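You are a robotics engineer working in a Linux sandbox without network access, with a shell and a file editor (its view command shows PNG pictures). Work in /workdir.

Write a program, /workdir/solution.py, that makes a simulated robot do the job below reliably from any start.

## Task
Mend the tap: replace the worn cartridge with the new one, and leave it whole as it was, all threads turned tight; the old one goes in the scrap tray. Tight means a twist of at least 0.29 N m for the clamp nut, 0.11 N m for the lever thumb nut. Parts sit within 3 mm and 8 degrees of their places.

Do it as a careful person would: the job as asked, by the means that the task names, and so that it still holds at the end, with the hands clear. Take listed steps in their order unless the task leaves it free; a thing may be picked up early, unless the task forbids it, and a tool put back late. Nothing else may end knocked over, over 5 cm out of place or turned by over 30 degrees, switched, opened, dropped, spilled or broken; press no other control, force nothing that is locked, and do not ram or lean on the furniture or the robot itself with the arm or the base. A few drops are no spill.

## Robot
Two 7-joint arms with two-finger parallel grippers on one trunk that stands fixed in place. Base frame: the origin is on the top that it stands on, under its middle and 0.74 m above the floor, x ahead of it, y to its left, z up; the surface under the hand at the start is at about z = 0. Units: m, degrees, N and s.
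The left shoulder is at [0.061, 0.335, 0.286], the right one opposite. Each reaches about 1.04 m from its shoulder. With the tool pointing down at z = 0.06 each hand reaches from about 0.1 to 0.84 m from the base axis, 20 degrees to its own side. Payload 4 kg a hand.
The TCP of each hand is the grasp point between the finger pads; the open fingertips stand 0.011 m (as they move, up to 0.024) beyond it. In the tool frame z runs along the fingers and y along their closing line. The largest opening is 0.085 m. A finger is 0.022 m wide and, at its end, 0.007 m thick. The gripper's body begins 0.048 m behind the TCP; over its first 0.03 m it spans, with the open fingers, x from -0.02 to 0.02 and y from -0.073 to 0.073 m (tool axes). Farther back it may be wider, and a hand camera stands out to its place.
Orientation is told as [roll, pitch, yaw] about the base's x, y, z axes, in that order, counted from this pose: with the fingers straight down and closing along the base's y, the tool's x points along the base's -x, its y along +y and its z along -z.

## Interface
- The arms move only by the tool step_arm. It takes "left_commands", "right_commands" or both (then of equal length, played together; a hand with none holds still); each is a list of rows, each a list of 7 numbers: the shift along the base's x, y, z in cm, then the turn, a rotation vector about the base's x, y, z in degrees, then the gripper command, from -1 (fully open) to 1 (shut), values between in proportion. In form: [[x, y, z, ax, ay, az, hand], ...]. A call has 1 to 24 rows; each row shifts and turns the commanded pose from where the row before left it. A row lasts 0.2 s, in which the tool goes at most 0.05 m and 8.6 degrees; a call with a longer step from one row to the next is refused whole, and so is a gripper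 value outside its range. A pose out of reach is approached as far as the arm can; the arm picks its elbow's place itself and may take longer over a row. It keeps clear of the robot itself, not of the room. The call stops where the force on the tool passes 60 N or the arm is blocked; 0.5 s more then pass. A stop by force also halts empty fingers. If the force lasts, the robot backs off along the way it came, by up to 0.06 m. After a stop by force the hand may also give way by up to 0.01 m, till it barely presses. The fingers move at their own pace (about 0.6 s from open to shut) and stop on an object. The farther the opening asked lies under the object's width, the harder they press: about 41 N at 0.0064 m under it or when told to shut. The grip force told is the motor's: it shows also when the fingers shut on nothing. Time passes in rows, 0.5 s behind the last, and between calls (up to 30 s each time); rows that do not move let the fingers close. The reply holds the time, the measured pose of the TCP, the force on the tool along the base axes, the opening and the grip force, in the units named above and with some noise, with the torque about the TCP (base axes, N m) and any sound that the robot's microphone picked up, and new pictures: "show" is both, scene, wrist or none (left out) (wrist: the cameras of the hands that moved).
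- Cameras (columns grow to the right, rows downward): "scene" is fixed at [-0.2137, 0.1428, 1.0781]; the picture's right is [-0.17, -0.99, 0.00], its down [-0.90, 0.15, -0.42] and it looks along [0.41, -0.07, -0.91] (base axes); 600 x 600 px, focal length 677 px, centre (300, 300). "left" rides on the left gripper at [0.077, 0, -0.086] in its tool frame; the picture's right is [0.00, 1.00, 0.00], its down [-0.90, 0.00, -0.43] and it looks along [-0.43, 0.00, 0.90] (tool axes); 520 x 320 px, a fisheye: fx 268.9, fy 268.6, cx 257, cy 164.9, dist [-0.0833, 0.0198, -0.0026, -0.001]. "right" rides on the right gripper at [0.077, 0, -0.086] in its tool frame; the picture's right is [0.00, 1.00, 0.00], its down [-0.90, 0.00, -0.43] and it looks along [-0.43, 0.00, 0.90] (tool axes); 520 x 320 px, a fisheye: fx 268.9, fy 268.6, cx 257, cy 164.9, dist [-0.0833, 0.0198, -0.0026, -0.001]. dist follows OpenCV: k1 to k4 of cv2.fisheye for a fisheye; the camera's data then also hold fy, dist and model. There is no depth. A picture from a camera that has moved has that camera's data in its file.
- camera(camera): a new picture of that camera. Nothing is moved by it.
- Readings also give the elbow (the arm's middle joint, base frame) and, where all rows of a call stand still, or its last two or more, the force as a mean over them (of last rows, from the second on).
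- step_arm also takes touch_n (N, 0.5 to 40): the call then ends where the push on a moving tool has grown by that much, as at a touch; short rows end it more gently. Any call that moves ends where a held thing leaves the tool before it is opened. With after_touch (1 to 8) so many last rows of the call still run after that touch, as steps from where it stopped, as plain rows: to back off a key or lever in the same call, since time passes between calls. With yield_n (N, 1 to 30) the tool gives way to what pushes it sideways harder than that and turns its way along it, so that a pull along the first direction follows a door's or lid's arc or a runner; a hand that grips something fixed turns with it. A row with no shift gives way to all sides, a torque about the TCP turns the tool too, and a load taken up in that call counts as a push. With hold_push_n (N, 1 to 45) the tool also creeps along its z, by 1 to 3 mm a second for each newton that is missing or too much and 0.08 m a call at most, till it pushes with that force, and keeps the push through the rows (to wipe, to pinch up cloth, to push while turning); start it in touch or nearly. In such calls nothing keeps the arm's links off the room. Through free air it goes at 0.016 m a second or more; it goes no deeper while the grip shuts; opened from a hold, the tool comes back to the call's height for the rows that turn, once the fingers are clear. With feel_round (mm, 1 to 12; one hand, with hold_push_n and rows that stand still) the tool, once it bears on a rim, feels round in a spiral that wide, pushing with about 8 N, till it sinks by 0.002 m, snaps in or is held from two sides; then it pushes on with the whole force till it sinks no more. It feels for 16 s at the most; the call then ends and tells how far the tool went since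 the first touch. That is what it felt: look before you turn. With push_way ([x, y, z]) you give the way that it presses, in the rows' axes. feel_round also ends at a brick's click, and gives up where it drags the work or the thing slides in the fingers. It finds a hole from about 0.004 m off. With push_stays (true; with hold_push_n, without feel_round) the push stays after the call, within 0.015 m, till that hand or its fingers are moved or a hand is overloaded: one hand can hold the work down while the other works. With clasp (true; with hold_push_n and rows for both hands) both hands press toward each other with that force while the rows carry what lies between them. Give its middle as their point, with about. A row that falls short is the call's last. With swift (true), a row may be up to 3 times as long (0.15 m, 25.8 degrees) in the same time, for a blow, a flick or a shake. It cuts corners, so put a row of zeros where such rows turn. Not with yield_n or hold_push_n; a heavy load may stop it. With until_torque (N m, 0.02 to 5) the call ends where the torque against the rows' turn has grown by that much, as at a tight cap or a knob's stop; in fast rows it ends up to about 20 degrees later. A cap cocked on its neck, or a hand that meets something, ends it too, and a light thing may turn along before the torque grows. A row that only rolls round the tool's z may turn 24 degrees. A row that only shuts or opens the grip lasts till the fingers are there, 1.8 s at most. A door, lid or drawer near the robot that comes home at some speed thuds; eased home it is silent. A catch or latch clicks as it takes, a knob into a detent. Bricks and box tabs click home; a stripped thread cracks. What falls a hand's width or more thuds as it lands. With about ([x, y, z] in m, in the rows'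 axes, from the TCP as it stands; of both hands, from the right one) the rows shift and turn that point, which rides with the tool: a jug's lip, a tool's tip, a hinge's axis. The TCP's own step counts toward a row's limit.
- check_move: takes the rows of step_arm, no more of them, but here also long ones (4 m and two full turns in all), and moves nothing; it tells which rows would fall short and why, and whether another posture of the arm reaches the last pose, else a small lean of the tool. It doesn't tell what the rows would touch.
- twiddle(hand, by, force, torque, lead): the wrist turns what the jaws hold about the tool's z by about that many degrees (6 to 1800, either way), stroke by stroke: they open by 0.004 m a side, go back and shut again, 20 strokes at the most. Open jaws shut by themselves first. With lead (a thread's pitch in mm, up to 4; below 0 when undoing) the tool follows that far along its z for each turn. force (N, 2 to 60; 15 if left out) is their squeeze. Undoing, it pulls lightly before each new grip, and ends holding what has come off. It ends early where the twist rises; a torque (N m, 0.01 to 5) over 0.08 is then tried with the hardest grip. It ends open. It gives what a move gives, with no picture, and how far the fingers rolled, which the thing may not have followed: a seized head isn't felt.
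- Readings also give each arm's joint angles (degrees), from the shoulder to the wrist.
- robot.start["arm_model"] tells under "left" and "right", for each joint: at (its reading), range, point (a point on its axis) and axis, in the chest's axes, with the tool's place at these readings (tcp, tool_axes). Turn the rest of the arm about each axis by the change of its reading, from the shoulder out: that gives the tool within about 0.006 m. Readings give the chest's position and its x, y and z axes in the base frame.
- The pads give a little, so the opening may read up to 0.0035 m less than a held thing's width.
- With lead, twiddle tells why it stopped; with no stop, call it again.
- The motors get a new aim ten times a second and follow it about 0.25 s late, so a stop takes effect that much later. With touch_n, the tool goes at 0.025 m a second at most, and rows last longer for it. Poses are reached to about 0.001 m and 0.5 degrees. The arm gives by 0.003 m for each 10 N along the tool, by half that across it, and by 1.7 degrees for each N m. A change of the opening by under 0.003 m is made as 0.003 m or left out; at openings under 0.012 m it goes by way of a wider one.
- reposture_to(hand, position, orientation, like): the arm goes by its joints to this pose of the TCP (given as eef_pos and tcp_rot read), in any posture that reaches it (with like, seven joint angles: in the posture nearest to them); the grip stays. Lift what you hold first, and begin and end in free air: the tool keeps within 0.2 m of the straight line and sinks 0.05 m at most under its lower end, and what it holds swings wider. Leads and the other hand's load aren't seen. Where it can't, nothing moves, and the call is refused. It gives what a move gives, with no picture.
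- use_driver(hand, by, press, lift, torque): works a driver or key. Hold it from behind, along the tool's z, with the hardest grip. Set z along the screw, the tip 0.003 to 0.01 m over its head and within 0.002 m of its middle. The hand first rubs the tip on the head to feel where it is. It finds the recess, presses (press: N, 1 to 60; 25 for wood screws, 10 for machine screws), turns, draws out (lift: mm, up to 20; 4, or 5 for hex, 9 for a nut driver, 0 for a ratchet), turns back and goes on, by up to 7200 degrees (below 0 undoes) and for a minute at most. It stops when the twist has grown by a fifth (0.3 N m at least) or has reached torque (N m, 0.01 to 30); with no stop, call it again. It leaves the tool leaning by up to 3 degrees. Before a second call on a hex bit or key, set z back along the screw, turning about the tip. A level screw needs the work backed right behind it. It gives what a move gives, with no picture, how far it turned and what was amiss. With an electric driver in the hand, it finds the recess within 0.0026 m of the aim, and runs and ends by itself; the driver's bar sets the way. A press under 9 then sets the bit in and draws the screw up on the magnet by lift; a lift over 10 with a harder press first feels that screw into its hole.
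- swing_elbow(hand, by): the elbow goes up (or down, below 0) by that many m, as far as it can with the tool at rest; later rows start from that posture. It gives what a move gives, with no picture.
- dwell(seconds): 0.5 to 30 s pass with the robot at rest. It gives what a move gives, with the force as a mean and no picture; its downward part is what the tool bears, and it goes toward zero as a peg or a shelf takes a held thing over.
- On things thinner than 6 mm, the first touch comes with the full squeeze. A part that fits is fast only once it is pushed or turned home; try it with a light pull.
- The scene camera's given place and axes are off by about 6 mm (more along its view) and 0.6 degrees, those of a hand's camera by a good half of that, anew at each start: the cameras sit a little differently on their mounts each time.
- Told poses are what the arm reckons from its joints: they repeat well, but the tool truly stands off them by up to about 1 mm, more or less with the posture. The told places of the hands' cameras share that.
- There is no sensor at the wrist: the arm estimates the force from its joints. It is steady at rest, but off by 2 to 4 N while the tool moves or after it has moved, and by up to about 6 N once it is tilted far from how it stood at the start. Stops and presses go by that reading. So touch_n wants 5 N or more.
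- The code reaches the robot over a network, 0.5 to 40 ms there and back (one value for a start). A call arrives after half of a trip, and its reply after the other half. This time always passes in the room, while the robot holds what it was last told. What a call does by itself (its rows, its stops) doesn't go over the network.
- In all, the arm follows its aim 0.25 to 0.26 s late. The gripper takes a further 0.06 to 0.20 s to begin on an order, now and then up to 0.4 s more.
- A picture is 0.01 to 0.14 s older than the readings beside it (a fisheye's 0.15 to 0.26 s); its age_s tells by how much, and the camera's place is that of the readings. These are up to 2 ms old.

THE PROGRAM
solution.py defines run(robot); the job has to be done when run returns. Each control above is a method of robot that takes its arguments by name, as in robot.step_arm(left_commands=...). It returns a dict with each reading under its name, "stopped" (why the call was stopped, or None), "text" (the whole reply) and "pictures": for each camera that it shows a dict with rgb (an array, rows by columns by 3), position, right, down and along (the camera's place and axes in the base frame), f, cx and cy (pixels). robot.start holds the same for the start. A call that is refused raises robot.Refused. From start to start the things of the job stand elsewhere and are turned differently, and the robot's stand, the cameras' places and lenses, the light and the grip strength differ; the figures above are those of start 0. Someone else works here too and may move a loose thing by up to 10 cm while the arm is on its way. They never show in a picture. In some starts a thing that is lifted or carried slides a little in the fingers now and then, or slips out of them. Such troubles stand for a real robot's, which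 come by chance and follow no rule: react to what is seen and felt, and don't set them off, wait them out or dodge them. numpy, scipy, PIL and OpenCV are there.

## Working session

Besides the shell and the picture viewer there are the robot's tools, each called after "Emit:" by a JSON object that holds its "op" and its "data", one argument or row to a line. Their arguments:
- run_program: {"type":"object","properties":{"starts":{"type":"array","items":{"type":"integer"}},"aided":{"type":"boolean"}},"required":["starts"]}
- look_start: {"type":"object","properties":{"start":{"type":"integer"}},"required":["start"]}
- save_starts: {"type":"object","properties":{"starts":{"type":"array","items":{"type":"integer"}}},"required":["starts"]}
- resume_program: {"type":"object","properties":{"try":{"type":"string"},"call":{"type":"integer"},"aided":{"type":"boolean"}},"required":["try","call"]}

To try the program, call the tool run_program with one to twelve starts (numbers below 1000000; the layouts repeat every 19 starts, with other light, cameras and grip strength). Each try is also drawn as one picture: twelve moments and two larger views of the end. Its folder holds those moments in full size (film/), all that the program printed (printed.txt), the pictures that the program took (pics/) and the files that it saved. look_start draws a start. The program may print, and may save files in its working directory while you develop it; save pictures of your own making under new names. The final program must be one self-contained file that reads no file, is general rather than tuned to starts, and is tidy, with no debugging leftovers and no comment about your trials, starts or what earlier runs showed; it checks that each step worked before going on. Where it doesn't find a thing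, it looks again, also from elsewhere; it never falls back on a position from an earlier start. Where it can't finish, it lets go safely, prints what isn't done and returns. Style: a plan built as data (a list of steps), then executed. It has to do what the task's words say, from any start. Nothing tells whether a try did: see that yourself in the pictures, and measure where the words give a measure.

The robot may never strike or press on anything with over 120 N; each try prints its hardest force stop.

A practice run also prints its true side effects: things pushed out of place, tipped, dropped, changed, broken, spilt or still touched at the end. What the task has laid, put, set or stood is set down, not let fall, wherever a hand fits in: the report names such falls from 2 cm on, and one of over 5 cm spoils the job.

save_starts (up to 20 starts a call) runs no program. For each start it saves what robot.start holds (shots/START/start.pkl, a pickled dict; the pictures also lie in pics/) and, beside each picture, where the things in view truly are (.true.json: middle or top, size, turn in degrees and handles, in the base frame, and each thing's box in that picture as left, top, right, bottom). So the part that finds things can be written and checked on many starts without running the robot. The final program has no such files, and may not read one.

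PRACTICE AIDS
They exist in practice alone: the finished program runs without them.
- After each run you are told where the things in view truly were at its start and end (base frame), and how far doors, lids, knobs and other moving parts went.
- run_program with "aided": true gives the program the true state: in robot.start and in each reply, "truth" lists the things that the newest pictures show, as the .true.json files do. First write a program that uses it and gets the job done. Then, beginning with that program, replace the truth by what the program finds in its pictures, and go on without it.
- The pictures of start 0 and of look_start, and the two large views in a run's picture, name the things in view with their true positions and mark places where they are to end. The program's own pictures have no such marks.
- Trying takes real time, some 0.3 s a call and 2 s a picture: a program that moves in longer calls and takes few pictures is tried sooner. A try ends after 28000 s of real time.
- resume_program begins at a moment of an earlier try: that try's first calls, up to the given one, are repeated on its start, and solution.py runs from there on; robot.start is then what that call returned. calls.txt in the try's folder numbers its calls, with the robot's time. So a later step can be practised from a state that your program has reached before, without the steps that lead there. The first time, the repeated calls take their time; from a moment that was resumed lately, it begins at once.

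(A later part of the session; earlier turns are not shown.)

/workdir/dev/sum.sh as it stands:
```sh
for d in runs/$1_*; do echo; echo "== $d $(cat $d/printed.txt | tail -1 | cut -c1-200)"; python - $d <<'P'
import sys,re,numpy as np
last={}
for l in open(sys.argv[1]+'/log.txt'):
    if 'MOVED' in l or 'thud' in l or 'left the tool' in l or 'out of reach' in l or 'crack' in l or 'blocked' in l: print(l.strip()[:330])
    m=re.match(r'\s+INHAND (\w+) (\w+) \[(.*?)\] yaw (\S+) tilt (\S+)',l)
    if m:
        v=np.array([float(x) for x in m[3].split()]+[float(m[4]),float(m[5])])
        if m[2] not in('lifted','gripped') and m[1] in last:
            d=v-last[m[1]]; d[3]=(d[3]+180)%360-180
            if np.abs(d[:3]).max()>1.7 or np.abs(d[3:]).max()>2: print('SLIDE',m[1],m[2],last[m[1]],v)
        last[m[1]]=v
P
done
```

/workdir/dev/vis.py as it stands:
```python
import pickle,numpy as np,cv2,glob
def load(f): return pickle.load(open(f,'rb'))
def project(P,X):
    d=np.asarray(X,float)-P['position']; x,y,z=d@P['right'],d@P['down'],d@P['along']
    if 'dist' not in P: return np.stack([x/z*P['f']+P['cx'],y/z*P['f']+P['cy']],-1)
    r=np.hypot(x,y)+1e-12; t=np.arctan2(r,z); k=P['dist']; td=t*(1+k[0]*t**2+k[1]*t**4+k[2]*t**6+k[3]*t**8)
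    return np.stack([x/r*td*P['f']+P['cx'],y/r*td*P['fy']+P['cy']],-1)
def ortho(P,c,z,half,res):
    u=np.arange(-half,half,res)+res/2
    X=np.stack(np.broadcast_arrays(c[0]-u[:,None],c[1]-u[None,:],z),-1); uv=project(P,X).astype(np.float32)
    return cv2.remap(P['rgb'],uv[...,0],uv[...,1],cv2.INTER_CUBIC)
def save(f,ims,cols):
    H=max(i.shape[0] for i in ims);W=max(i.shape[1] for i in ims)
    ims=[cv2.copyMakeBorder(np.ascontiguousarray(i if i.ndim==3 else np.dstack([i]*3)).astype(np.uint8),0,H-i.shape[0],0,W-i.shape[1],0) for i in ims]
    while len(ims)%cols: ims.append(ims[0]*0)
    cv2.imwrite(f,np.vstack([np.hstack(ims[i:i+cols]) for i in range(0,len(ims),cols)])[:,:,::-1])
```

Emit:
{"op": "run_program", "data": {
  "starts": [1,2,3,4,5,6,7,8,11,12,13,14],
  "aided": true
}}

```text
start 1: the program ran to its end; ended at 632 s after 457 calls; force stops 0; side effects: none; picture: runs/025_start1/film.png
truly, at the start (base frame, m): new cartridge middle [0.126, 0.127, 0.044], turned -168.0 degrees; tap lever middle [0.245, 0.18, 0.163], turned -90.0 degrees; tap dome middle [0.275, 0.18, 0.131], turned -90.0 degrees; lever cap middle [0.275, 0.18, 0.181], turned -90.0 degrees; scrap tray top [0.173, -0.164, 0.004], turned -74.0 degrees; leaflet middle [0.521, 0.163, 0.133], turned -86.0 degrees; scrap tray middle [0.173, -0.164, 0.018], turned -74.0 degrees
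truly, at the end (base frame, m): new cartridge middle [0.275, 0.18, 0.139], turned 90.0 degrees; tap lever middle [0.244, 0.18, 0.163], turned -90.0 degrees; tap dome middle [0.275, 0.18, 0.131], turned -89.0 degrees; lever cap middle [0.275, 0.18, 0.181], turned -90.0 degrees; worn cartridge middle [0.193, -0.135, 0.048], turned -90.0 degrees; scrap tray top [0.173, -0.164, 0.004], turned -74.0 degrees; leaflet middle [0.521, 0.163, 0.133], turned -86.0 degrees
done 632 elbow margin 0.08

start 2: the program ran to its end; ended at 639 s after 447 calls; force stops 0; side effects: none; picture: runs/025_start2/film.png
truly, at the start (base frame, m): new cartridge middle [0.213, 0.089, 0.044], turned -91.0 degrees; tap lever middle [0.245, 0.28, 0.163], turned -90.0 degrees; tap dome middle [0.275, 0.28, 0.131], turned -90.0 degrees; lever cap middle [0.275, 0.28, 0.181], turned -90.0 degrees; scrap tray top [0.238, -0.078, 0.004], turned -117.0 degrees; leaflet middle [0.508, 0.402, 0.133], turned -92.0 degrees; scrap tray middle [0.238, -0.078, 0.018], turned -117.0 degrees
truly, at the end (base frame, m): new cartridge middle [0.275, 0.28, 0.139], turned -90.0 degrees; tap lever middle [0.245, 0.277, 0.163], turned -84.0 degrees; tap dome middle [0.275, 0.28, 0.131], turned -90.0 degrees; lever cap middle [0.275, 0.28, 0.181], turned -90.0 degrees; worn cartridge middle [0.238, -0.079, 0.048], turned -91.0 degrees; scrap tray top [0.238, -0.078, 0.004], turned -117.0 degrees; leaflet middle [0.508, 0.402, 0.133], turned -92.0 degrees
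STOP (None, None, 638.5, None)

start 3: the program ran to its end; ended at 655 s after 468 calls; force stops 0; side effects: none; picture: runs/025_start3/film.png
truly, at the start (base frame, m): new cartridge middle [0.33, -0.011, 0.044], turned 83.0 degrees; tap lever middle [0.295, 0.13, 0.163], turned -90.0 degrees; tap dome middle [0.325, 0.13, 0.131], turned -90.0 degrees; lever cap middle [0.325, 0.13, 0.181], turned -90.0 degrees; scrap tray top [0.173, -0.03, 0.004], turned -143.0 degrees
truly, at the end (base frame, m): new cartridge middle [0.325, 0.13, 0.139], turned 90.0 degrees; tap lever middle [0.295, 0.13, 0.163], turned -90.0 degrees; tap dome middle [0.325, 0.13, 0.131], turned -90.0 degrees; lever cap middle [0.325, 0.13, 0.181], turned -90.0 degrees; worn cartridge middle [0.173, -0.032, 0.048], turned -90.0 degrees; scrap tray top [0.173, -0.03, 0.004], turned -143.0 degrees; leaflet middle [0.57, 0.172, 0.133], turned -77.0 degrees; scrap tray middle [0.173, -0.03, 0.018], turned -143.0 degrees
done 654 elbow margin 0.08

start 4: the program ran to its end; ended at 655 s after 464 calls; force stops 0; side effects: none; picture: runs/025_start4/film.png
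truly, at the start (base frame, m): new cartridge middle [0.125, 0.233, 0.044], turned 169.0 degrees; tap lever middle [0.195, 0.13, 0.163], turned -90.0 degrees; tap dome middle [0.225, 0.13, 0.131], turned -90.0 degrees; lever cap middle [0.225, 0.13, 0.181], turned -90.0 degrees; scrap tray top [0.158, -0.054, 0.004], turned -69.0 degrees; leaflet middle [0.517, 0.119, 0.133], turned -90.0 degrees; scrap tray middle [0.158, -0.054, 0.018], turned -69.0 degrees
truly, at the end (base frame, m): new cartridge middle [0.225, 0.13, 0.139], turned -90.0 degrees; tap lever middle [0.195, 0.13, 0.163], turned -90.0 degrees; tap dome middle [0.225, 0.13, 0.131], turned -89.0 degrees; lever cap middle [0.225, 0.13, 0.181], turned -91.0 degrees; worn cartridge middle [0.159, -0.053, 0.048], turned -88.0 degrees; scrap tray top [0.158, -0.054, 0.004], turned -69.0 degrees; leaflet middle [0.517, 0.119, 0.133], turned -90.0 degrees; scrap tray middle [0.158, -0.054, 0.018], turned -69.0 degrees
done 655 elbow margin -0.01

start 5: the program ran to its end; ended at 633 s after 443 calls; force stops 0; side effects: none; picture: runs/025_start5/film.png
truly, at the start (base frame, m): new cartridge middle [0.219, 0.17, 0.044], turned 166.0 degrees; tap lever middle [0.295, 0.23, 0.163], turned -90.0 degrees; tap dome middle [0.325, 0.23, 0.131], turned -90.0 degrees; lever cap middle [0.325, 0.23, 0.181], turned -90.0 degrees; scrap tray top [0.331, -0.015, 0.004], turned 78.0 degrees; scrap tray middle [0.331, -0.015, 0.018], turned 78.0 degrees; leaflet middle [0.561, 0.286, 0.133], turned -80.0 degrees
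truly, at the end (base frame, m): new cartridge middle [0.325, 0.231, 0.139], turned 90.0 degrees; tap lever middle [0.295, 0.23, 0.163], turned -90.0 degrees; tap dome middle [0.325, 0.23, 0.131], turned -84.0 degrees; lever cap middle [0.325, 0.23, 0.181], turned -90.0 degrees; worn cartridge middle [0.331, -0.014, 0.048], turned -90.0 degrees; scrap tray top [0.331, -0.015, 0.004], turned 78.0 degrees; leaflet middle [0.561, 0.286, 0.133], turned -80.0 degrees; scrap tray middle [0.331, -0.015, 0.018], turned 78.0 degrees
done 633 elbow margin 0.02

start 6: the program ran to its end; ended at 661 s after 457 calls; force stops 0; side effects: none; picture: runs/025_start6/film.png
truly, at the start (base frame, m): new cartridge middle [0.109, 0.124, 0.044], turned -61.0 degrees; tap lever middle [0.195, 0.23, 0.163], turned -90.0 degrees; tap dome middle [0.225, 0.23, 0.131], turned -90.0 degrees; lever cap middle [0.225, 0.23, 0.181], turned -90.0 degrees; scrap tray top [0.308, -0.084, 0.004], turned -125.0 degrees; leaflet middle [0.48, 0.265, 0.133], turned -86.0 degrees; scrap tray middle [0.308, -0.084, 0.018], turned -125.0 degrees
truly, at the end (base frame, m): new cartridge middle [0.226, 0.23, 0.139], turned -90.0 degrees; tap lever middle [0.195, 0.23, 0.163], turned -90.0 degrees; tap dome middle [0.225, 0.23, 0.131], turned -91.0 degrees; lever cap middle [0.225, 0.23, 0.181], turned -90.0 degrees; worn cartridge middle [0.309, -0.084, 0.048], turned -90.0 degrees; scrap tray top [0.308, -0.084, 0.004], turned -125.0 degrees; leaflet middle [0.48, 0.265, 0.133], turned -86.0 degrees
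done 661 elbow margin -0.04

start 7: the program ran to its end; ended at 321 s after 236 calls; force stops 0; side effects: none; picture: runs/025_start7/film.png
truly, at the start (base frame, m): new cartridge middle [0.281, 0.367, 0.044], turned -147.0 degrees; tap lever middle [0.245, 0.23, 0.163], turned -90.0 degrees; tap dome middle [0.275, 0.23, 0.131], turned -90.0 degrees; lever cap middle [0.275, 0.23, 0.181], turned -90.0 degrees; scrap tray top [0.267, -0.066, 0.004], turned -9.0 degrees; scrap tray middle [0.267, -0.066, 0.018], turned -9.0 degrees; leaflet middle [0.56, 0.298, 0.133], turned -90.0 degrees
truly, at the end (base frame, m): new cartridge middle [0.281, 0.367, 0.044], turned -147.0 degrees; heat stop ring middle [0.399, -0.121, 0.005], turned -90.0 degrees; tap lever middle [0.42, -0.032, 0.009], turned -89.0 degrees; clamp nut middle [0.52, -0.092, 0.008], turned -41.0 degrees; tap dome middle [0.359, 0.06, 0.019], turned -90.0 degrees; lever thumb nut middle [0.181, 0.097, 0.006], turned 164.0 degrees; lever cap middle [0.27, 0.081, 0.009], turned -90.0 degrees; worn cartridge middle [0.267, -0.066, 0.048], turned -90.0 degrees; scrap tray top [0.267, -0.066, 0.004], turned -9.0 degrees; leaflet middle [0.56, 0.298, 0.133], turned -90.0 degrees
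STOP ('over', None, 320.5, None)

start 8: the program ran to its end; ended at 641 s after 458 calls; force stops 0; side effects: none; picture: runs/025_start8/film.png
truly, at the start (base frame, m): new cartridge middle [0.345, -0.052, 0.044], turned 24.0 degrees; tap lever middle [0.295, 0.08, 0.163], turned -90.0 degrees; tap dome middle [0.325, 0.08, 0.131], turned -90.0 degrees; lever cap middle [0.325, 0.08, 0.181], turned -90.0 degrees; scrap tray top [0.335, -0.269, 0.004], turned -70.0 degrees; leaflet middle [0.592, 0.194, 0.133], turned -91.0 degrees; scrap tray middle [0.335, -0.269, 0.018], turned -70.0 degrees
truly, at the end (base frame, m): new cartridge middle [0.325, 0.08, 0.139], turned 90.0 degrees; tap lever middle [0.295, 0.079, 0.163], turned -87.0 degrees; tap dome middle [0.325, 0.08, 0.131], turned -90.0 degrees; lever cap middle [0.325, 0.08, 0.181], turned -78.0 degrees; worn cartridge middle [0.334, -0.269, 0.048], turned -89.0 degrees; scrap tray top [0.335, -0.269, 0.004], turned -70.0 degrees; leaflet middle [0.592, 0.194, 0.133], turned -91.0 degrees
done 641 elbow margin 0.16

start 11: the program ran to its end; ended at 612 s after 444 calls; force stops 0; side effects: none; picture: runs/025_start11/film.png
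truly, at the start (base frame, m): new cartridge middle [0.374, -0.004, 0.044], turned 131.0 degrees; tap lever middle [0.295, 0.13, 0.163], turned -90.0 degrees; tap dome middle [0.325, 0.13, 0.131], turned -90.0 degrees; lever cap middle [0.325, 0.13, 0.181], turned -90.0 degrees; scrap tray top [0.205, -0.092, 0.004], turned 46.0 degrees; scrap tray middle [0.205, -0.092, 0.018], turned 46.0 degrees; leaflet middle [0.587, 0.241, 0.133], turned -95.0 degrees
truly, at the end (base frame, m): new cartridge middle [0.325, 0.13, 0.139], turned 91.0 degrees; tap lever middle [0.295, 0.13, 0.163], turned -90.0 degrees; tap dome middle [0.325, 0.13, 0.131], turned -91.0 degrees; lever cap middle [0.325, 0.13, 0.181], turned -90.0 degrees; worn cartridge middle [0.206, -0.091, 0.048], turned -90.0 degrees; scrap tray top [0.205, -0.092, 0.004], turned 46.0 degrees; leaflet middle [0.587, 0.241, 0.133], turned -95.0 degrees; scrap tray middle [0.205, -0.092, 0.018], turned 46.0 degrees
done 612 elbow margin 0.07

start 12: the program ran to its end; ended at 664 s after 463 calls; force stops 0; side effects: none; picture: runs/025_start12/film.png
truly, at the start (base frame, m): new cartridge middle [0.28, 0.033, 0.044], turned 16.0 degrees; tap lever middle [0.245, 0.18, 0.163], turned -90.0 degrees; tap dome middle [0.275, 0.18, 0.131], turned -90.0 degrees; lever cap middle [0.275, 0.18, 0.181], turned -90.0 degrees; scrap tray top [0.282, -0.142, 0.004], turned -87.0 degrees; leaflet middle [0.524, 0.102, 0.133], turned -93.0 degrees; scrap tray middle [0.282, -0.142, 0.018], turned -87.0 degrees
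truly, at the end (base frame, m): new cartridge middle [0.275, 0.18, 0.139], turned -89.0 degrees; tap lever middle [0.245, 0.179, 0.163], turned -87.0 degrees; tap dome middle [0.275, 0.18, 0.131], turned -91.0 degrees; lever cap middle [0.275, 0.18, 0.181], turned -101.0 degrees; worn cartridge middle [0.282, -0.143, 0.048], turned -90.0 degrees; scrap tray top [0.282, -0.142, 0.004], turned -87.0 degrees; leaflet middle [0.524, 0.102, 0.133], turned -93.0 degrees
done 664 elbow margin -0.06

start 13: the program ran to its end; ended at 658 s after 464 calls; force stops 0; side effects: none; picture: runs/025_start13/film.png
truly, at the start (base frame, m): new cartridge middle [0.249, 0.056, 0.044], turned 171.0 degrees; tap lever middle [0.245, 0.23, 0.163], turned -90.0 degrees; tap dome middle [0.275, 0.23, 0.131], turned -90.0 degrees; lever cap middle [0.275, 0.23, 0.181], turned -90.0 degrees; scrap tray top [0.168, -0.096, 0.004], turned -86.0 degrees; leaflet middle [0.496, 0.186, 0.133], turned -93.0 degrees
truly, at the end (base frame, m): new cartridge middle [0.275, 0.23, 0.139], turned 91.0 degrees; tap lever middle [0.245, 0.23, 0.163], turned -90.0 degrees; tap dome middle [0.275, 0.23, 0.131], turned -91.0 degrees; lever cap middle [0.275, 0.23, 0.181], turned -90.0 degrees; worn cartridge middle [0.173, -0.085, 0.048], turned -90.0 degrees; scrap tray top [0.168, -0.096, 0.004], turned -86.0 degrees; leaflet middle [0.496, 0.186, 0.133], turned -93.0 degrees
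done 658 elbow margin -0.05

start 14: the program ran to its end; ended at 622 s after 458 calls; force stops 0; side effects: none; picture: runs/025_start14/film.png
truly, at the start (base frame, m): new cartridge middle [0.244, -0.057, 0.044], turned -70.0 degrees; tap lever middle [0.295, 0.18, 0.163], turned -90.0 degrees; tap dome middle [0.325, 0.18, 0.131], turned -90.0 degrees; lever cap middle [0.325, 0.18, 0.181], turned -90.0 degrees; scrap tray top [0.435, -0.159, 0.004], turned -108.0 degrees; leaflet middle [0.587, 0.263, 0.133], turned -93.0 degrees; scrap tray middle [0.435, -0.159, 0.018], turned -108.0 degrees
truly, at the end (base frame, m): new cartridge middle [0.325, 0.18, 0.139], turned -90.0 degrees; tap lever middle [0.295, 0.176, 0.163], turned -83.0 degrees; tap dome middle [0.325, 0.18, 0.131], turned -90.0 degrees; lever cap middle [0.325, 0.18, 0.181], turned -84.0 degrees; worn cartridge middle [0.434, -0.16, 0.048], turned -90.0 degrees; scrap tray top [0.435, -0.159, 0.004], turned -108.0 degrees; leaflet middle [0.587, 0.263, 0.133], turned -93.0 degrees
done 622 elbow margin 0.07
```

```bash
cd /workdir; bash dev/sum.sh 025
```

```text
== runs/025_start1 done 632 elbow margin 0.08
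go t466 p 274.7 179.6 187.0 r -0.1 -0.3 -90.0 F -0.8 -0.3 2.7 T -0.05 o 31.6 g0 |q 52 42 -29 72 20 71 9 e 0.24 -0.11 0.60 ['stopped in row 2 (right hand): the held thing left the tool; the commanded pose is now the measured one']

== runs/025_start11 done 612 elbow margin 0.07
go t457 p 325.6 129.9 189.0 r -0.3 -0.2 -90.4 F 1.2 0.7 -0.6 T -0.14 o 31.2 g0 |q 44 39 -29 78 19 68 15 e 0.26 -0.15 0.61 ['stopped in row 2 (right hand): the held thing left the tool; the commanded pose is now the measured one']

== runs/025_start12 done 664 elbow margin -0.06
go t492 p 275.1 180.0 183.1 r -0.2 -0.3 -90.1 F 1.0 -0.8 -2.4 T -0.12 o 30.8 g0 |q 54 42 -26 73 18 70 10 e 0.23 -0.11 0.60 ['stopped in row 2 (right hand): the held thing left the tool; the commanded pose is now the measured one']
SLIDE lever brought [-0.7  0.3 16.3 90.   0. ] [-0.4 -0.7 17.8 92.   3. ]
SLIDE cap picked [-0.2 -0.5 16.1  0.   0. ] [ -1.1   0.2  16.5 -10.    0. ]

== runs/025_start13 done 658 elbow margin -0.05
go t493 p 275.1 229.7 185.5 r -0.1 -0.7 -90.0 F -0.9 -0.2 0.0 T 0.16 o 31.2 g0 |q 60 47 -20 60 15 76 12 e 0.22 -0.07 0.57 ['stopped in row 2 (right hand): the held thing left the tool; the commanded pose is now the measured one']

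== runs/025_start14 done 622 elbow margin 0.07
go t459 p 324.8 180.4 188.7 r -0.1 -0.6 -90.1 F -1.3 0.7 -0.6 T -0.08 o 31.2 g0 |q 47 46 -32 66 23 75 12 e 0.27 -0.11 0.58 ['stopped in row 2 (right hand): the held thing left the tool; the commanded pose is now the measured one']
SLIDE cap brought [-0.6  0.4 18.   0.   0. ] [ 0.1  0.6 16.4  6.   0. ]
go t619 p 324.5 180.6 225.6 r -0.8 -0.5 -89.8 F -1.4 -1.7 0.7 T -0.06 o 12.1 g0 |q 38 54 -65 61 47 90 0 e 0.33 -0.13 0.54 ['stopped in row 2 (right hand): the held thing left the tool; the commanded pose is now the measured one']

== runs/025_start2 STOP (None, None, 638.5, None)
go t480 p 275.5 280.4 184.4 r 0.0 -0.3 -90.3 F -0.5 -1.8 -1.2 T 0.13 o 31.6 g0 |q 64 55 -20 44 17 83 12 e 0.22 -0.03 0.53 ['stopped in row 2 (right hand): the held thing left the tool; the commanded pose is now the measured one']
go t636 p 274.1 279.6 328.9 r 0.5 0.1 -90.0 F 0.2 0.4 -2.0 T 0.09 o 11.9 g0 |q 71 60 -9 2 9 117 19 e 0.19 0.01 0.49 ['right hand out of reach, approached as far as the arm can: row 2 (row 2: joint 4, 6 at its end (1 is at the shoulder); short by 0.031 m and 0.0 degrees)']

== runs/025_start3 done 654 elbow margin 0.08
go t478 p 325.4 130.1 186.9 r 0.1 -0.2 -90.3 F -0.3 -0.9 0.1 T 0.06 o 31.2 g0 |q 30 51 -63 77 45 78 -3 e 0.34 -0.18 0.56 ['stopped in row 2 (right hand): the held thing left the tool; the commanded pose is now the measured one']

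== runs/025_start4 done 655 elbow margin -0.01
go t490 p 224.7 130.0 191.5 r 0.0 -0.3 -89.7 F 0.5 0.2 -1.3 T -0.05 o 31.9 g0 |q 46 37 -40 87 25 66 -1 e 0.24 -0.16 0.63 ['stopped in row 2 (right hand): the held thing left the tool; the commanded pose is now the measured one']

== runs/025_start5 done 633 elbow margin 0.02
SLIDE new brought [  0.3   0.4  22.5 -96.    0. ] [   0.7    0.2   23.9 -100.     0. ]
MOVED near_clamp clamp nut [0.441, -0.141, 0.008] -46.0 [0.375, -0.16, 0.008] -45.0 0
SLIDE ring brought [-0.3  0.5 19.4  0.   0. ] [  0.1   0.2  17.7 -14.    0. ]
SLIDE dome picked [ 0.6  0.3 14.   0.   0. ] [ 0.6  0.4 12.8  6.   0. ]
go t481 p 325.2 230.3 182.9 r 0.3 -0.6 -89.8 F 0.5 0.2 0.5 T 0.17 o 31.2 g0 |q 56 51 -21 54 17 79 16 e 0.24 -0.06 0.56 ['stopped in row 2 (right hand): the held thing left the tool; the commanded pose is now the measured one']

== runs/025_start6 done 661 elbow margin -0.04
SLIDE clamp brought [ 0.3 -0.4 13.8 44.   0. ] [ 0.2 -0.6 13.6 41.   0. ]
go t489 p 224.4 229.3 181.7 r 0.0 -0.4 -89.8 F -1.7 2.4 -0.4 T 0.05 o 31.1 g0 |q 63 45 -22 65 16 73 6 e 0.20 -0.07 0.58 ['stopped in row 2 (right hand): the held thing left the tool; the commanded pose is now the measured one']

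== runs/025_start7 STOP ('over', None, 320.5, None)
SLIDE worn carried [ 0.   0.  39.8  1.   0. ] [-0.3 -0.2 43.9  0.   0. ]
SLIDE worn low [-0.3 -0.2 43.9  0.   0. ] [-0.7 -0.  41.   0.   0. ]
over t318 p 278.2 306.2 279.0 r -0.4 0.6 -131.3 F -0.1 -0.1 -0.2 T -0.17 o 44.0 g0 |q 69 65 -57 5 54 111 -25 e 0.20 0.02 0.47 ['right hand out of reach, approached as far as the arm can: row 10 (row 10: joint 4 at its end (1 is at the shoulder); short by 0.021 m and 2.0 degrees)']

== runs/025_start8 done 641 elbow margin 0.16
SLIDE dome picked [ 0.2 -1.  14.6  0.   0. ] [-0.   0.3 16.7  0.   1. ]
go t469 p 325.6 80.5 192.0 r -0.4 -0.1 -90.0 F -0.2 -0.8 1.0 T -0.37 o 31.2 g0 |q 30 38 -46 86 28 68 10 e 0.29 -0.21 0.62 ['stopped in row 2 (right hand): the held thing left the tool; the commanded pose is now the measured one']
SLIDE thumb picked [ 0.1  0.5 19.7 59.   0. ] [ 0.5  0.2 20.4 52.   0. ]
SLIDE cap picked [ 0.1  0.1 15.7  0.   0. ] [ 0.6  0.5 16.2  8.   0. ]
SLIDE cap brought [ 0.6  0.5 16.2  8.   0. ] [-0.3  0.3 15.6 12.   0. ]
go t639 p 324.9 80.9 232.1 r -0.7 -0.5 -89.8 F 0.2 -0.9 -0.9 T -0.38 o 12.0 g0 |q 52 29 -7 83 3 70 30 e 0.19 -0.17 0.65 ['stopped in row 1 (right hand): the held thing left the tool; the commanded pose is now the measured one']
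```

```bash
cd /workdir; for s in 5 7 8 12 14; do echo; echo == $s; grep -E "INHAND|FITTED.*(lever|new)|##" runs/025_start$s/log.txt | sed 's/  INHAND [a-z]* //g; s/tilt/t/g; s/ open.*//; s/.*name.: .\([a-z ]*\).*yaw.: \([-0-9.]*\).*/F \1 \2/; s/  */ /g' | awk '/##/ {print ""} {printf "%s; ", $0}' ; done; grep -A14 "## worn" runs/025_start7/log.txt | cut -c1-200
```

```text
== 5

## cap; lifted [ 0. 0.4 16.6] yaw 0 t 0; carried [-0.3 0.3 16.8] yaw 0 t 0; low [ 0. 0.3 16.6] yaw 0 t 0; 
## thumb; lifted [-1. -0.1 20.4] yaw 58 t 0; carried [-0.9 -0.1 20.3] yaw 58 t 0; low [-0.9 0.3 20. ] yaw 58 t 0; 
## lever; lifted [ 0.1 0.3 17.7] yaw 90 t 2; carried [-0.1 -0.2 17.1] yaw 90 t 2; low [-0.1 -0.1 17.5] yaw 90 t 2; 
## dome; lifted [-0.2 0.8 14.9] yaw 0 t 0; carried [-0.7 0.3 15. ] yaw 0 t 0; low [-0.2 0.6 14.4] yaw 0 t 0; 
## ring; lifted [ 0.8 0.4 19.7] yaw 0 t 0; carried [ 0.4 0. 19.9] yaw 0 t 0; low [ 1.1 0.3 19.8] yaw 0 t 0; 
## clamp; lifted [-0.9 0.8 16.4] yaw 44 t 0; carried [-0.3 0.1 16.5] yaw 44 t 0; low [-0.5 0.1 15.7] yaw 44 t 0; 
## worn; lifted [ 0.9 0.5 22. ] yaw 0 t 0; carried [ 0.1 -0.2 22.1] yaw 1 t 0; low [ 0.2 0.4 22.5] yaw 1 t 0; 
## fit new; gripped [-0.4 0.3 22.5] yaw -96 t 0; picked [ 0.3 0.4 22.5] yaw -96 t 0; brought [ 0.7 0.2 23.9] yaw -100 t 0; F new cartridge 90.0; 
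## fit clamp; gripped [-0.4 -0. 15.2] yaw 45 t 0; picked [-0.9 0.2 15.4] yaw 45 t 0; brought [-1.5 -0.1 15.1] yaw 44 t 0; 
## fit ring; gripped [ 0.3 0.3 19.6] yaw 0 t 0; picked [-0.3 0.5 19.4] yaw 0 t 0; brought [ 0.1 0.2 17.7] yaw -14 t 0; 
## fit dome; gripped [ 0.6 0.3 14. ] yaw 0 t 0; picked [ 0.6 0.4 12.8] yaw 6 t 0; brought [ 1.1 0.5 13.4] yaw 6 t 0; 
## fit lever; gripped [-0.3 -0.3 16.4] yaw 89 t 0; picked [-0.3 0.4 16.9] yaw 89 t 0; brought [-0.1 0. 16.4] yaw 89 t 0; F tap lever -90.0; 
## fit thumb; gripped [ 0.2 -0.1 19.4] yaw 58 t 0; picked [-0.3 -0.2 19.6] yaw 58 t 0; brought [ 0.1 0.3 20. ] yaw 58 t 0; F lever thumb nut -165.0; 
## fit cap; gripped [-0.4 -0.3 16.2] yaw 0 t 0; picked [-0.8 0.6 16.2] yaw 0 t 0; brought [-0. 0.1 16.4] yaw 0 t 0; F lever cap -90.0; 
== 7

## cap; lifted [ 1. 0.1 16.2] yaw 0 t 0; carried [ 0.4 0.3 16.2] yaw 0 t 0; low [ 0.4 0.3 16.2] yaw 0 t 0; 
## thumb; lifted [-2.5 -0.3 20.6] yaw -106 t 0; carried [-2.4 0. 20.7] yaw -106 t 0; low [-3.1 0.1 20.8] yaw -106 t 0; 
## lever; lifted [ 0.1 0.9 18. ] yaw 90 t 2; carried [-1. 1.2 18.1] yaw 91 t 2; low [-1.5 1.1 17.9] yaw 91 t 2; 
## dome; lifted [-0.1 0.2 14.2] yaw 0 t 1; carried [-0.8 -0.1 14.3] yaw 0 t 0; low [-0. -0.6 14.1] yaw 0 t 0; 
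## ring; lifted [-0.2 0.2 19.3] yaw 0 t 0; carried [-0.5 -1. 20.3] yaw 0 t 1; low [-0.6 -0.2 19.8] yaw 0 t 0; 
## clamp; lifted [-1.5 0.5 16.2] yaw 48 t 0; carried [-1.8 -0.9 15.9] yaw 48 t 1; low [-2.1 -0.4 15.6] yaw 48 t 1; 
## worn; lifted [ 0. 0. 39.8] yaw 1 t 0; carried [-0.3 -0.2 43.9] yaw 0 t 0; low [-0.7 -0. 41. ] yaw 0 t 0; 
## fit new; 
== 8

## cap; lifted [ 0.4 0.2 17.6] yaw 0 t 0; carried [-0. 0.4 17.4] yaw 0 t 0; low [-1. 1. 17.4] yaw 0 t 0; 
## thumb; lifted [-2. 0.2 20.2] yaw 60 t 0; carried [-2.2 0.9 20.9] yaw 59 t 1; low [-2.9 -0.1 20.1] yaw 59 t 1; 
## lever; lifted [ 0.1 0.8 16.6] yaw 88 t 2; carried [-0.3 0.8 16.1] yaw 88 t 2; low [-0.2 0.9 15.7] yaw 88 t 2; 
## dome; lifted [ 0.3 0.6 13.8] yaw 0 t 0; carried [ 0. -0.4 12.8] yaw 0 t 1; low [ 0.2 -0.6 12.7] yaw 0 t 1; 
## ring; lifted [ 0.6 -0. 21.4] yaw 0 t 0; carried [ 0.5 -0.3 21. ] yaw 0 t 0; low [ 0.3 -0.9 22. ] yaw 0 t 0; 
## clamp; lifted [-2.3 -0.4 17.3] yaw 51 t 1; carried [-2.7 -0.1 16.8] yaw 51 t 0; low [-2.5 -0.6 16.5] yaw 51 t 0; 
## worn; lifted [ 0.3 0.1 21.2] yaw 1 t 0; carried [-0.2 -0.6 20.3] yaw 1 t 0; low [ 0.1 -0.4 20.6] yaw 1 t 0; 
## fit new; gripped [-0.7 0.4 21.5] yaw -170 t 0; picked [ 0.3 1.2 21.6] yaw -170 t 0; brought [-0.3 -0.1 21.3] yaw -170 t 0; F new cartridge 90.0; 
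## fit clamp; gripped [ 0. -1. 15.9] yaw 51 t 0; picked [ 0.1 -0.3 16.2] yaw 51 t 0; brought [-0.8 0.7 15.6] yaw 51 t 0; 
## fit ring; gripped [-0.3 -0.5 20.7] yaw 0 t 0; picked [ 0.1 -0.6 20. ] yaw 0 t 0; brought [ 0.8 -0.1 20.7] yaw 0 t 0; 
## fit dome; gripped [ 0.2 -1. 14.6] yaw 0 t 0; picked [-0. 0.3 16.7] yaw 0 t 1; brought [-0.3 0.4 17.1] yaw 0 t 1; 
## fit lever; gripped [ 0.1 1.4 16.7] yaw 90 t 0; picked [ 0.4 0.9 17.2] yaw 90 t 0; brought [ 0.2 0.3 17.3] yaw 90 t 0; F tap lever -90.0; 
## fit thumb; gripped [ 0.1 0.5 19.7] yaw 59 t 0; picked [ 0.5 0.2 20.4] yaw 52 t 0; brought [ 0.3 0.3 19.4] yaw 52 t 0; F lever thumb nut -45.0; 
## fit cap; gripped [ 0.1 0.1 15.7] yaw 0 t 0; picked [ 0.6 0.5 16.2] yaw 8 t 0; brought [-0.3 0.3 15.6] yaw 12 t 0; F lever cap -78.0; 
== 12

## cap; lifted [ 0.6 0.1 17. ] yaw 0 t 0; carried [ 0.4 0.2 16.7] yaw 0 t 0; low [-0.3 0.3 16.8] yaw 0 t 0; 
## thumb; lifted [-1.1 -0.7 19.7] yaw 58 t 0; carried [-0.4 0.1 19.5] yaw 58 t 1; low [-0.9 -0.5 20.5] yaw 58 t 0; 
## lever; lifted [-0.5 0.1 18.5] yaw 90 t 2; carried [-0.2 0. 19. ] yaw 90 t 2; low [-0.4 -0.2 18.4] yaw 90 t 2; 
## dome; lifted [-0.5 -0.3 13.3] yaw 0 t 1; carried [-0.9 0.3 12.8] yaw 0 t 0; low [-0.6 -0.1 13.8] yaw 0 t 0; 
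## ring; lifted [ 0.6 -0.5 21. ] yaw 0 t 0; carried [ 0.1 -0. 21.1] yaw 0 t 0; low [-0.2 -0.3 21. ] yaw 0 t 0; 
## clamp; lifted [-0.1 -0.2 16.4] yaw 45 t 0; carried [ 0.5 0.5 16.6] yaw 45 t 0; low [-0.2 -0.2 16.7] yaw 45 t 0; 
## worn; lifted [-2. -0.2 21.8] yaw 0 t 0; carried [-1.5 -0.6 21.5] yaw 0 t 0; low [-1.2 -0.2 21.6] yaw 0 t 0; 
## fit new; gripped [-0.4 -0.6 23.3] yaw 168 t 1; picked [-0.7 0.1 23.2] yaw 168 t 1; brought [-0.3 -0. 22.5] yaw 167 t 1; F new cartridge -89.0; 
## fit clamp; gripped [-0.3 -0.3 15.9] yaw 45 t 0; picked [-0.9 -0.4 16.1] yaw 45 t 0; brought [-0.5 -0.5 15.3] yaw 45 t 0; 
## fit ring; gripped [ 0.1 -0.4 20.3] yaw 0 t 0; picked [ 0.4 -0.4 20.3] yaw 0 t 0; brought [ 0.1 -0.7 19.8] yaw 0 t 0; 
## fit dome; gripped [-0.8 -0.3 13.9] yaw 0 t 0; picked [-0.1 0. 13.9] yaw 0 t 0; brought [-0.2 -0.2 14.1] yaw 0 t 0; 
## fit lever; gripped [-0.2 -0.4 16.3] yaw 91 t 0; picked [-0.7 0.3 16.3] yaw 90 t 0; brought [-0.4 -0.7 17.8] yaw 92 t 3; F tap lever -90.0; 
## fit thumb; gripped [-0.7 -0.7 19.1] yaw 58 t 0; picked [ 0.3 0.4 19.3] yaw 58 t 0; brought [-0.6 0.1 19.9] yaw 58 t 0; F lever thumb nut -46.0; 
## fit cap; gripped [-0.2 -0.5 16.1] yaw 0 t 0; picked [-1.1 0.2 16.5] yaw -10 t 0; brought [-1.2 -0.2 15.7] yaw -10 t 0; F lever cap -101.0; 
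== 14

## cap; lifted [ 1.2 0.5 17. ] yaw 0 t 0; carried [ 0.8 0.3 16.7] yaw 0 t 0; low [ 0.1 0.1 16.2] yaw 0 t 0; 
## thumb; lifted [-1.2 0.5 21.8] yaw 58 t 0; carried [-1.2 -0. 21.6] yaw 59 t 1; low [-1.6 -0.1 20.9] yaw 59 t 1; 
## lever; lifted [ 0.3 0.6 18.5] yaw 89 t 2; carried [-0.3 0.4 18. ] yaw 89 t 1; low [-0.7 0.2 17.4] yaw 89 t 1; 
## dome; lifted [ 0.2 -0.1 22.4] yaw 0 t 1; carried [ 0.2 0.1 22.2] yaw 0 t 1; low [ 0.2 -0.5 22.6] yaw 0 t 1; 
## ring; lifted [ 0.3 0.9 19.3] yaw 0 t 0; carried [ 0.8 0.5 18.8] yaw -1 t 0; low [ 0. 0.5 19.1] yaw -1 t 0; 
## clamp; lifted [-1. 0.2 16.9] yaw 44 t 0; carried [-1.7 0.4 17.5] yaw 44 t 0; low [-1.4 -0.6 17.7] yaw 44 t 0; 
## worn; lifted [-0.4 0. 21. ] yaw 0 t 1; carried [-0.2 0.6 20.8] yaw 0 t 1; low [-0.2 -0.5 20.9] yaw 0 t 1; 
## fit new; gripped [-1.1 -0. 21.4] yaw 84 t 0; picked [-1.3 -0.1 21.7] yaw 84 t 0; brought [-1.2 -0.1 21.4] yaw 84 t 0; F new cartridge -90.0; 
## fit clamp; gripped [-0.7 -0.5 16.3] yaw 44 t 0; picked [-0.6 0.1 16. ] yaw 44 t 0; brought [-1. 0.4 16.8] yaw 44 t 0; 
## fit ring; gripped [ 0.2 -0.1 20.2] yaw -1 t 0; picked [ 0.6 0.6 19.8] yaw -1 t 0; brought [-0.2 0.5 20. ] yaw 0 t 0; 
## fit dome; gripped [-0. 0. 13.5] yaw 0 t 0; picked [-0. 0.1 13. ] yaw 0 t 0; brought [-0. 0.2 13.4] yaw 0 t 0; 
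## fit lever; gripped [-0. 0.4 16.3] yaw 89 t 0; picked [-0.1 0.1 16.2] yaw 89 t 0; brought [ 0.3 -0.2 16.5] yaw 89 t 0; F tap lever -90.0; 
## fit thumb; gripped [ 0.3 -0.1 20.2] yaw 59 t 0; picked [ 0.8 0.7 20.6] yaw 59 t 0; brought [ 0.5 0.7 21.3] yaw 59 t 0; F lever thumb nut -47.0; 
## fit cap; gripped [-0.5 0.1 16.9] yaw 0 t 0; picked [-0.6 0.4 18. ] yaw 0 t 0; brought [ 0.1 0.6 16.4] yaw 6 t 0; F lever cap -84.0; ## worn
go t298 p 275.5 230.3 280.9 r -0.1 0.0 -89.9 F -0.6 0.4 -0.7 T -0.26 o 44.4 g0 |q 48 57 -74 46 55 102 -4 e 0.30 -0.07 0.52 
go t299 p 274.5 229.6 191.7 r 0.0 0.1 -89.9 F -0.9 1.0 0.5 T -0.20 o 44.4 g0 |q 44 62 -73 59 57 91 -9 e 0.33 -0.08 0.49 
go t300 p 274.8 229.9 161.8 r 0.1 0.1 -89.8 F -0.6 0.8 1.1 T -0.17 o 44.4 g0 |q 44 63 -71 62 58 87 -11 e 0.34 -0.08 0.48 
grip t302 p 274.9 229.8 161.7 r 0.1 0.1 -89.8 F -0.3 1.0 1.3 T -0.16 o 24.0 g42 |q 44 63 -71 62 58 87 -11 e 0.34 -0.08 0.48 
pull t304 p 274.1 230.3 180.9 r 0.1 0.0 -89.9 F 0.0 0.5 -0.8 T -0.26 o 9.2 g43 |q 44 62 -72 60 57 89 -10 e 0.33 -0.08 0.49 
up t305 p 274.0 229.9 270.8 r 0.0 0.1 -89.9 F -0.2 1.7 -0.8 T -0.26 o 9.2 g43 |q 48 57 -74 49 55 100 -5 e 0.30 -0.08 0.52 
  INHAND worn lifted [ 0.   0.  39.8] yaw 1 tilt 0 open 0.0092
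carry t308 p 267.2 -65.8 270.9 r 0.0 0.1 -89.8 F -0.1 1.7 -0.9 T -0.19 o 8.8 g43 |q -6 43 -101 105 42 86 -12 e 0.34 -0.37 0.60 
  INHAND worn carried [-0.3 -0.2 43.9] yaw 0 tilt 0 open 0.0088
down t309 p 266.9 -65.2 89.0 r 0.2 -0.1 -89.8 F -1.3 -3.1 19.6 T -0.12 o 8.8 g42 |q 4 55 -79 123 64 64 -28 e 0.40 -0.32 0.53 
  INHAND worn low [-0.7 -0.  41. ] yaw 0 tilt 0 open 0.0088
touch t310 p 266.7 -65.2 89.0 r 0.2 -0.1 -89.7 F -1.2 1.2 2.7 T -0.12 o 8.8 g43 |q 4 55 -79 123 64 64 -27 e 0.40 -0.32 0.53 ["stopped in row 2 (right hand): the force on the tool changed by as much as
grip t312 p 266.7 -65.3 88.9 r 0.2 -0.1 -89.7 F -1.1 1.7 1.2 T -0.13 o 38.8 g0 |q 4 55 -79 123 64 64 -27 e 0.40 -0.32 0.53 
go t313 p 267.5 -65.2 99.5 r 0.2 -0.1 -89.7 F -0.3 0.7 0.4 T -0.20 o 38.8 g0 |q 4 54 -80 122 62 65 -26 e 0.40 -0.32 0.54 
```

```bash
cd /workdir; python - <<'E'
import sys; sys.path.insert(0,'dev')
from vis import *
for s in (2,8,12,14):
  print(s)
  for f in sorted(glob.glob(f'runs/025_start{s}/*.pkl'))[-22:]:
    P=load(f); t=[(x['name'][:9],x['yaw']) for x in P['truth'] if x['name'] in('tap lever','new cartridge')]
    if 'fitted' in f or 'brought' in f: print('  ',f[-22:],t)
E
grep -B30 -A6 "^twiddle" runs/025_start14/log.txt | tail -38 | cut -c1-220
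```

```text
2
   /075_brought_lever.pkl [('new cartr', -90.0), ('tap lever', -91.0)]
   2/076_fitted_lever.pkl [('new cartr', -90.0), ('tap lever', -90.0)]
   /082_brought_thumb.pkl [('new cartr', -90.0), ('tap lever', -90.0)]
   2/083_fitted_thumb.pkl [('new cartr', -90.0), ('tap lever', -84.0)]
   t2/089_brought_cap.pkl [('new cartr', -90.0), ('tap lever', -84.0)]
   rt2/090_fitted_cap.pkl [('new cartr', -90.0), ('tap lever', -84.0)]
8
   t8/069_fitted_dome.pkl [('new cartr', 90.0), ('tap lever', -92.0)]
   /075_brought_lever.pkl [('new cartr', 90.0), ('tap lever', -90.0)]
   8/076_fitted_lever.pkl [('new cartr', 90.0), ('tap lever', -90.0)]
   /082_brought_thumb.pkl [('new cartr', 90.0), ('tap lever', -90.0)]
   8/083_fitted_thumb.pkl [('new cartr', 90.0), ('tap lever', -87.0)]
   t8/089_brought_cap.pkl [('new cartr', 90.0), ('tap lever', -87.0)]
   rt8/090_fitted_cap.pkl [('new cartr', 90.0), ('tap lever', -87.0)]
12
   12/069_fitted_dome.pkl [('new cartr', -89.0), ('tap lever', -90.0)]
   /075_brought_lever.pkl [('new cartr', -89.0), ('tap lever', -88.0)]
   2/076_fitted_lever.pkl [('new cartr', -89.0), ('tap lever', -90.0)]
   /082_brought_thumb.pkl [('new cartr', -89.0), ('tap lever', -90.0)]
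   2/083_fitted_thumb.pkl [('new cartr', -89.0), ('tap lever', -87.0)]
   12/089_brought_cap.pkl [('new cartr', -89.0), ('tap lever', -87.0)]
   t12/090_fitted_cap.pkl [('new cartr', -89.0), ('tap lever', -87.0)]
14
   14/069_fitted_dome.pkl [('new cartr', -90.0), ('tap lever', -91.0)]
   /075_brought_lever.pkl [('new cartr', -90.0), ('tap lever', -91.0)]
   4/076_fitted_lever.pkl [('new cartr', -90.0), ('tap lever', -90.0)]
   /082_brought_thumb.pkl [('new cartr', -90.0), ('tap lever', -90.0)]
   4/083_fitted_thumb.pkl [('new cartr', -90.0), ('tap lever', -83.0)]
   14/089_brought_cap.pkl [('new cartr', -90.0), ('tap lever', -83.0)]
   t14/090_fitted_cap.pkl [('new cartr', -90.0), ('tap lever', -83.0)]
--
grip t522 p 325.0 179.7 200.5 r 0.1 0.1 -74.8 F -1.1 -3.4 1.7 T -0.15 o 19.9 g44 |q 35 58 -71 66 53 88 11 e 0.35 -0.13 0.52 
turn t524 p 324.5 179.8 200.5 r -0.2 0.0 -105.5 F -2.0 -0.7 2.4 T -0.04 o 19.9 g44 |q 41 49 -49 66 36 80 -11 e 0.31 -0.13 0.56 ['stopped in row 3 (right hand): the torque grew by the amount asked; the commanded pose is n
grip t525 p 324.5 179.7 200.4 r -0.2 0.0 -105.5 F -1.4 -1.1 2.2 T -0.05 o 31.6 g0 |q 41 49 -49 66 36 80 -11 e 0.31 -0.13 0.56 
back t526 p 324.5 179.7 200.6 r -0.1 0.1 -75.0 F -1.1 0.0 -0.1 T 0.00 o 31.6 g0 |q 35 58 -70 65 52 88 11 e 0.35 -0.13 0.52 
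go t526 p 325.4 180.2 199.3 r -0.1 0.1 -75.0 F -1.3 -0.9 -0.3 T 0.01 o 31.6 g0 |q 35 58 -70 65 52 88 11 e 0.35 -0.13 0.52 
grip t528 p 324.9 180.3 199.4 r -0.1 0.1 -74.9 F -2.6 -1.7 -0.1 T 0.00 o 19.5 g43 |q 36 58 -70 65 52 88 11 e 0.35 -0.13 0.52 
turn t532 p 324.7 180.6 198.6 r 0.2 -0.1 94.8 F -2.2 0.2 1.4 T -0.03 o 19.5 g44 |q 86 47 51 68 -36 80 -124 e 0.09 -0.02 0.57 
grip t534 p 325.7 179.8 199.8 r 0.2 -0.1 94.8 F 0.0 -3.3 1.0 T 0.01 o 32.4 g0 |q 86 47 51 68 -36 80 -124 e 0.09 -0.02 0.57 
back t536 p 325.0 179.5 199.7 r 0.2 0.2 -74.9 F -1.3 -1.1 1.2 T 0.03 o 32.4 g0 |q 35 57 -69 66 52 87 11 e 0.35 -0.14 0.52 
go t537 p 324.9 180.7 199.8 r -0.2 -0.1 -75.0 F -1.5 -0.4 0.6 T 0.01 o 32.4 g0 |q 36 57 -69 65 52 88 11 e 0.35 -0.13 0.52 
grip t538 p 324.9 179.9 199.4 r -0.2 -0.2 -75.0 F -2.9 -3.1 1.2 T 0.02 o 19.5 g44 |q 36 57 -69 65 52 88 11 e 0.35 -0.13 0.52 
turn t542 p 324.4 180.7 199.0 r -0.2 -0.3 94.8 F -4.2 1.6 2.6 T 0.04 o 19.5 g44 |q 85 46 48 68 -33 78 -126 e 0.09 -0.02 0.57 
grip t543 p 325.4 180.0 200.1 r -0.2 -0.3 94.7 F -2.4 -0.8 1.6 T 0.08 o 32.4 g0 |q 85 46 48 68 -33 78 -126 e 0.09 -0.02 0.57 
back t546 p 325.4 180.2 199.4 r -0.2 -0.3 -74.9 F -0.7 -0.1 0.3 T 0.05 o 32.4 g0 |q 41 50 -50 65 37 80 19 e 0.31 -0.13 0.56 
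go t547 p 325.1 179.8 199.1 r 0.2 -0.1 -75.0 F -0.4 -0.9 0.0 T 0.10 o 32.4 g0 |q 40 50 -50 66 37 80 19 e 0.31 -0.13 0.56 
grip t548 p 324.6 180.3 199.1 r -0.2 0.3 -75.1 F 1.2 -0.6 0.2 T 0.04 o 19.9 g44 |q 40 50 -50 66 36 80 19 e 0.31 -0.13 0.56 
turn t552 p 324.6 180.1 198.6 r 0.1 0.2 94.9 F -2.1 -0.9 1.1 T -0.08 o 19.9 g44 |q 87 48 52 68 -36 80 -124 e 0.09 -0.02 0.56 
grip t553 p 324.6 180.3 199.5 r 0.1 0.1 94.8 F -2.2 -0.1 0.9 T 0.02 o 31.6 g0 |q 86 48 52 68 -36 81 -124 e 0.09 -0.02 0.56 
back t556 p 324.7 180.2 199.0 r 0.3 0.2 -74.9 F -1.1 -1.1 0.3 T 0.08 o 31.6 g0 |q 35 58 -71 66 54 88 10 e 0.35 -0.13 0.51 
go t557 p 324.8 180.2 199.1 r -0.2 -0.1 -75.0 F -1.9 -1.2 0.8 T 0.02 o 31.6 g0 |q 35 58 -71 65 53 88 10 e 0.35 -0.13 0.51 
grip t558 p 324.7 180.2 199.0 r -0.2 -0.1 -75.0 F -2.0 -1.3 0.9 T 0.02 o 19.5 g43 |q 35 58 -71 65 53 88 10 e 0.35 -0.13 0.51 
turn t561 p 324.5 180.6 198.4 r -0.3 -0.4 94.6 F -2.3 1.1 1.3 T 0.00 o 19.5 g44 |q 85 46 48 69 -33 78 -126 e 0.09 -0.03 0.57 
grip t562 p 324.8 180.1 199.3 r -0.3 -0.4 94.6 F -0.7 -0.5 0.8 T -0.07 o 32.4 g0 |q 85 46 48 69 -33 78 -126 e 0.09 -0.03 0.57 
back t565 p 324.7 180.0 198.6 r -0.3 0.0 -75.1 F -1.9 -0.7 2.0 T 0.04 o 32.4 g0 |q 40 50 -51 65 37 80 19 e 0.31 -0.13 0.56 
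go t566 p 324.8 180.1 198.9 r -0.3 0.0 -75.3 F -2.0 -0.6 2.2 T 0.05 o 32.4 g0 |q 40 50 -51 65 37 80 19 e 0.31 -0.13 0.56 
grip t567 p 324.9 179.9 199.0 r 0.1 -0.1 -75.4 F -2.2 0.0 2.4 T 0.00 o 19.5 g44 |q 40 50 -51 66 37 80 18 e 0.31 -0.13 0.56 
turn t571 p 324.8 180.5 198.4 r 0.0 -0.1 95.3 F -1.5 0.9 1.2 T -0.01 o 19.1 g44 |q 86 47 52 68 -36 80 -124 e 0.09 -0.02 0.57 ['stopped in row 13 (right hand): the torque grew by the amount asked; the commanded pose is no
grip t572 p 324.8 180.5 198.4 r 0.0 -0.1 95.5 F -1.1 0.3 1.5 T -0.08 o 32.4 g0 |q 86 47 51 68 -36 80 -123 e 0.09 -0.02 0.57 
back t574 p 324.9 180.5 198.6 r 0.2 -0.1 -119.8 F -1.8 -0.5 1.1 T -0.10 o 32.4 g0 |q 37 55 -63 65 47 85 -31 e 0.34 -0.13 0.53 
go t575 p 324.8 180.1 197.5 r -0.3 0.0 -119.8 F -1.7 -0.7 0.5 T -0.09 o 32.4 g0 |q 37 55 -63 66 47 84 -31 e 0.34 -0.13 0.53 
twiddle t588 p 324.6 180.1 197.2 r -0.2 -0.1 -122.8 F -1.4 -0.7 1.1 T -0.11 o 29.3 g0 |q 37 54 -61 66 45 83 -33 e 0.33 -0.13 0.54 ['fingers rolled: 1.0', 'strokes: 2', 'stopped: the twist at the wrist rose to the torque 
grip t589 p 324.6 180.1 197.1 r -0.2 -0.1 -122.8 F -1.4 -0.8 1.0 T -0.08 o 35.1 g0 |q 37 54 -61 66 45 83 -33 e 0.33 -0.13 0.54 
go t589 p 324.1 180.1 227.3 r -0.2 -0.1 -122.8 F -2.0 0.1 0.4 T -0.11 o 35.1 g0 |q 38 52 -61 62 44 87 -32 e 0.32 -0.14 0.55 
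  FITTED {'name': 'lever thumb nut', 'centre': [0.325, 0.18, 0.177], 'size': [0.02, 0.02, 0.011], 'yaw': -47.0, 'tilt': 0, 'foot_top_z': [0.172, 0.183]}
go t591 p 325.2 179.3 279.0 r 0.2 0.0 -122.9 F -1.1 -0.5 1.1 T 0.00 o 35.1 g0 |q 40 50 -62 55 43 94 -30 e 0.31 -0.13 0.56 
## fit cap
over t593 p 331.0 30.9 279.4 r 0.2 0.2 -89.9 F -1.6 -0.3 1.6 T 0.02 o 57.3 g0 |q 12 42 -80 84 42 87 0 e 0.34 -0.28 0.60 
```

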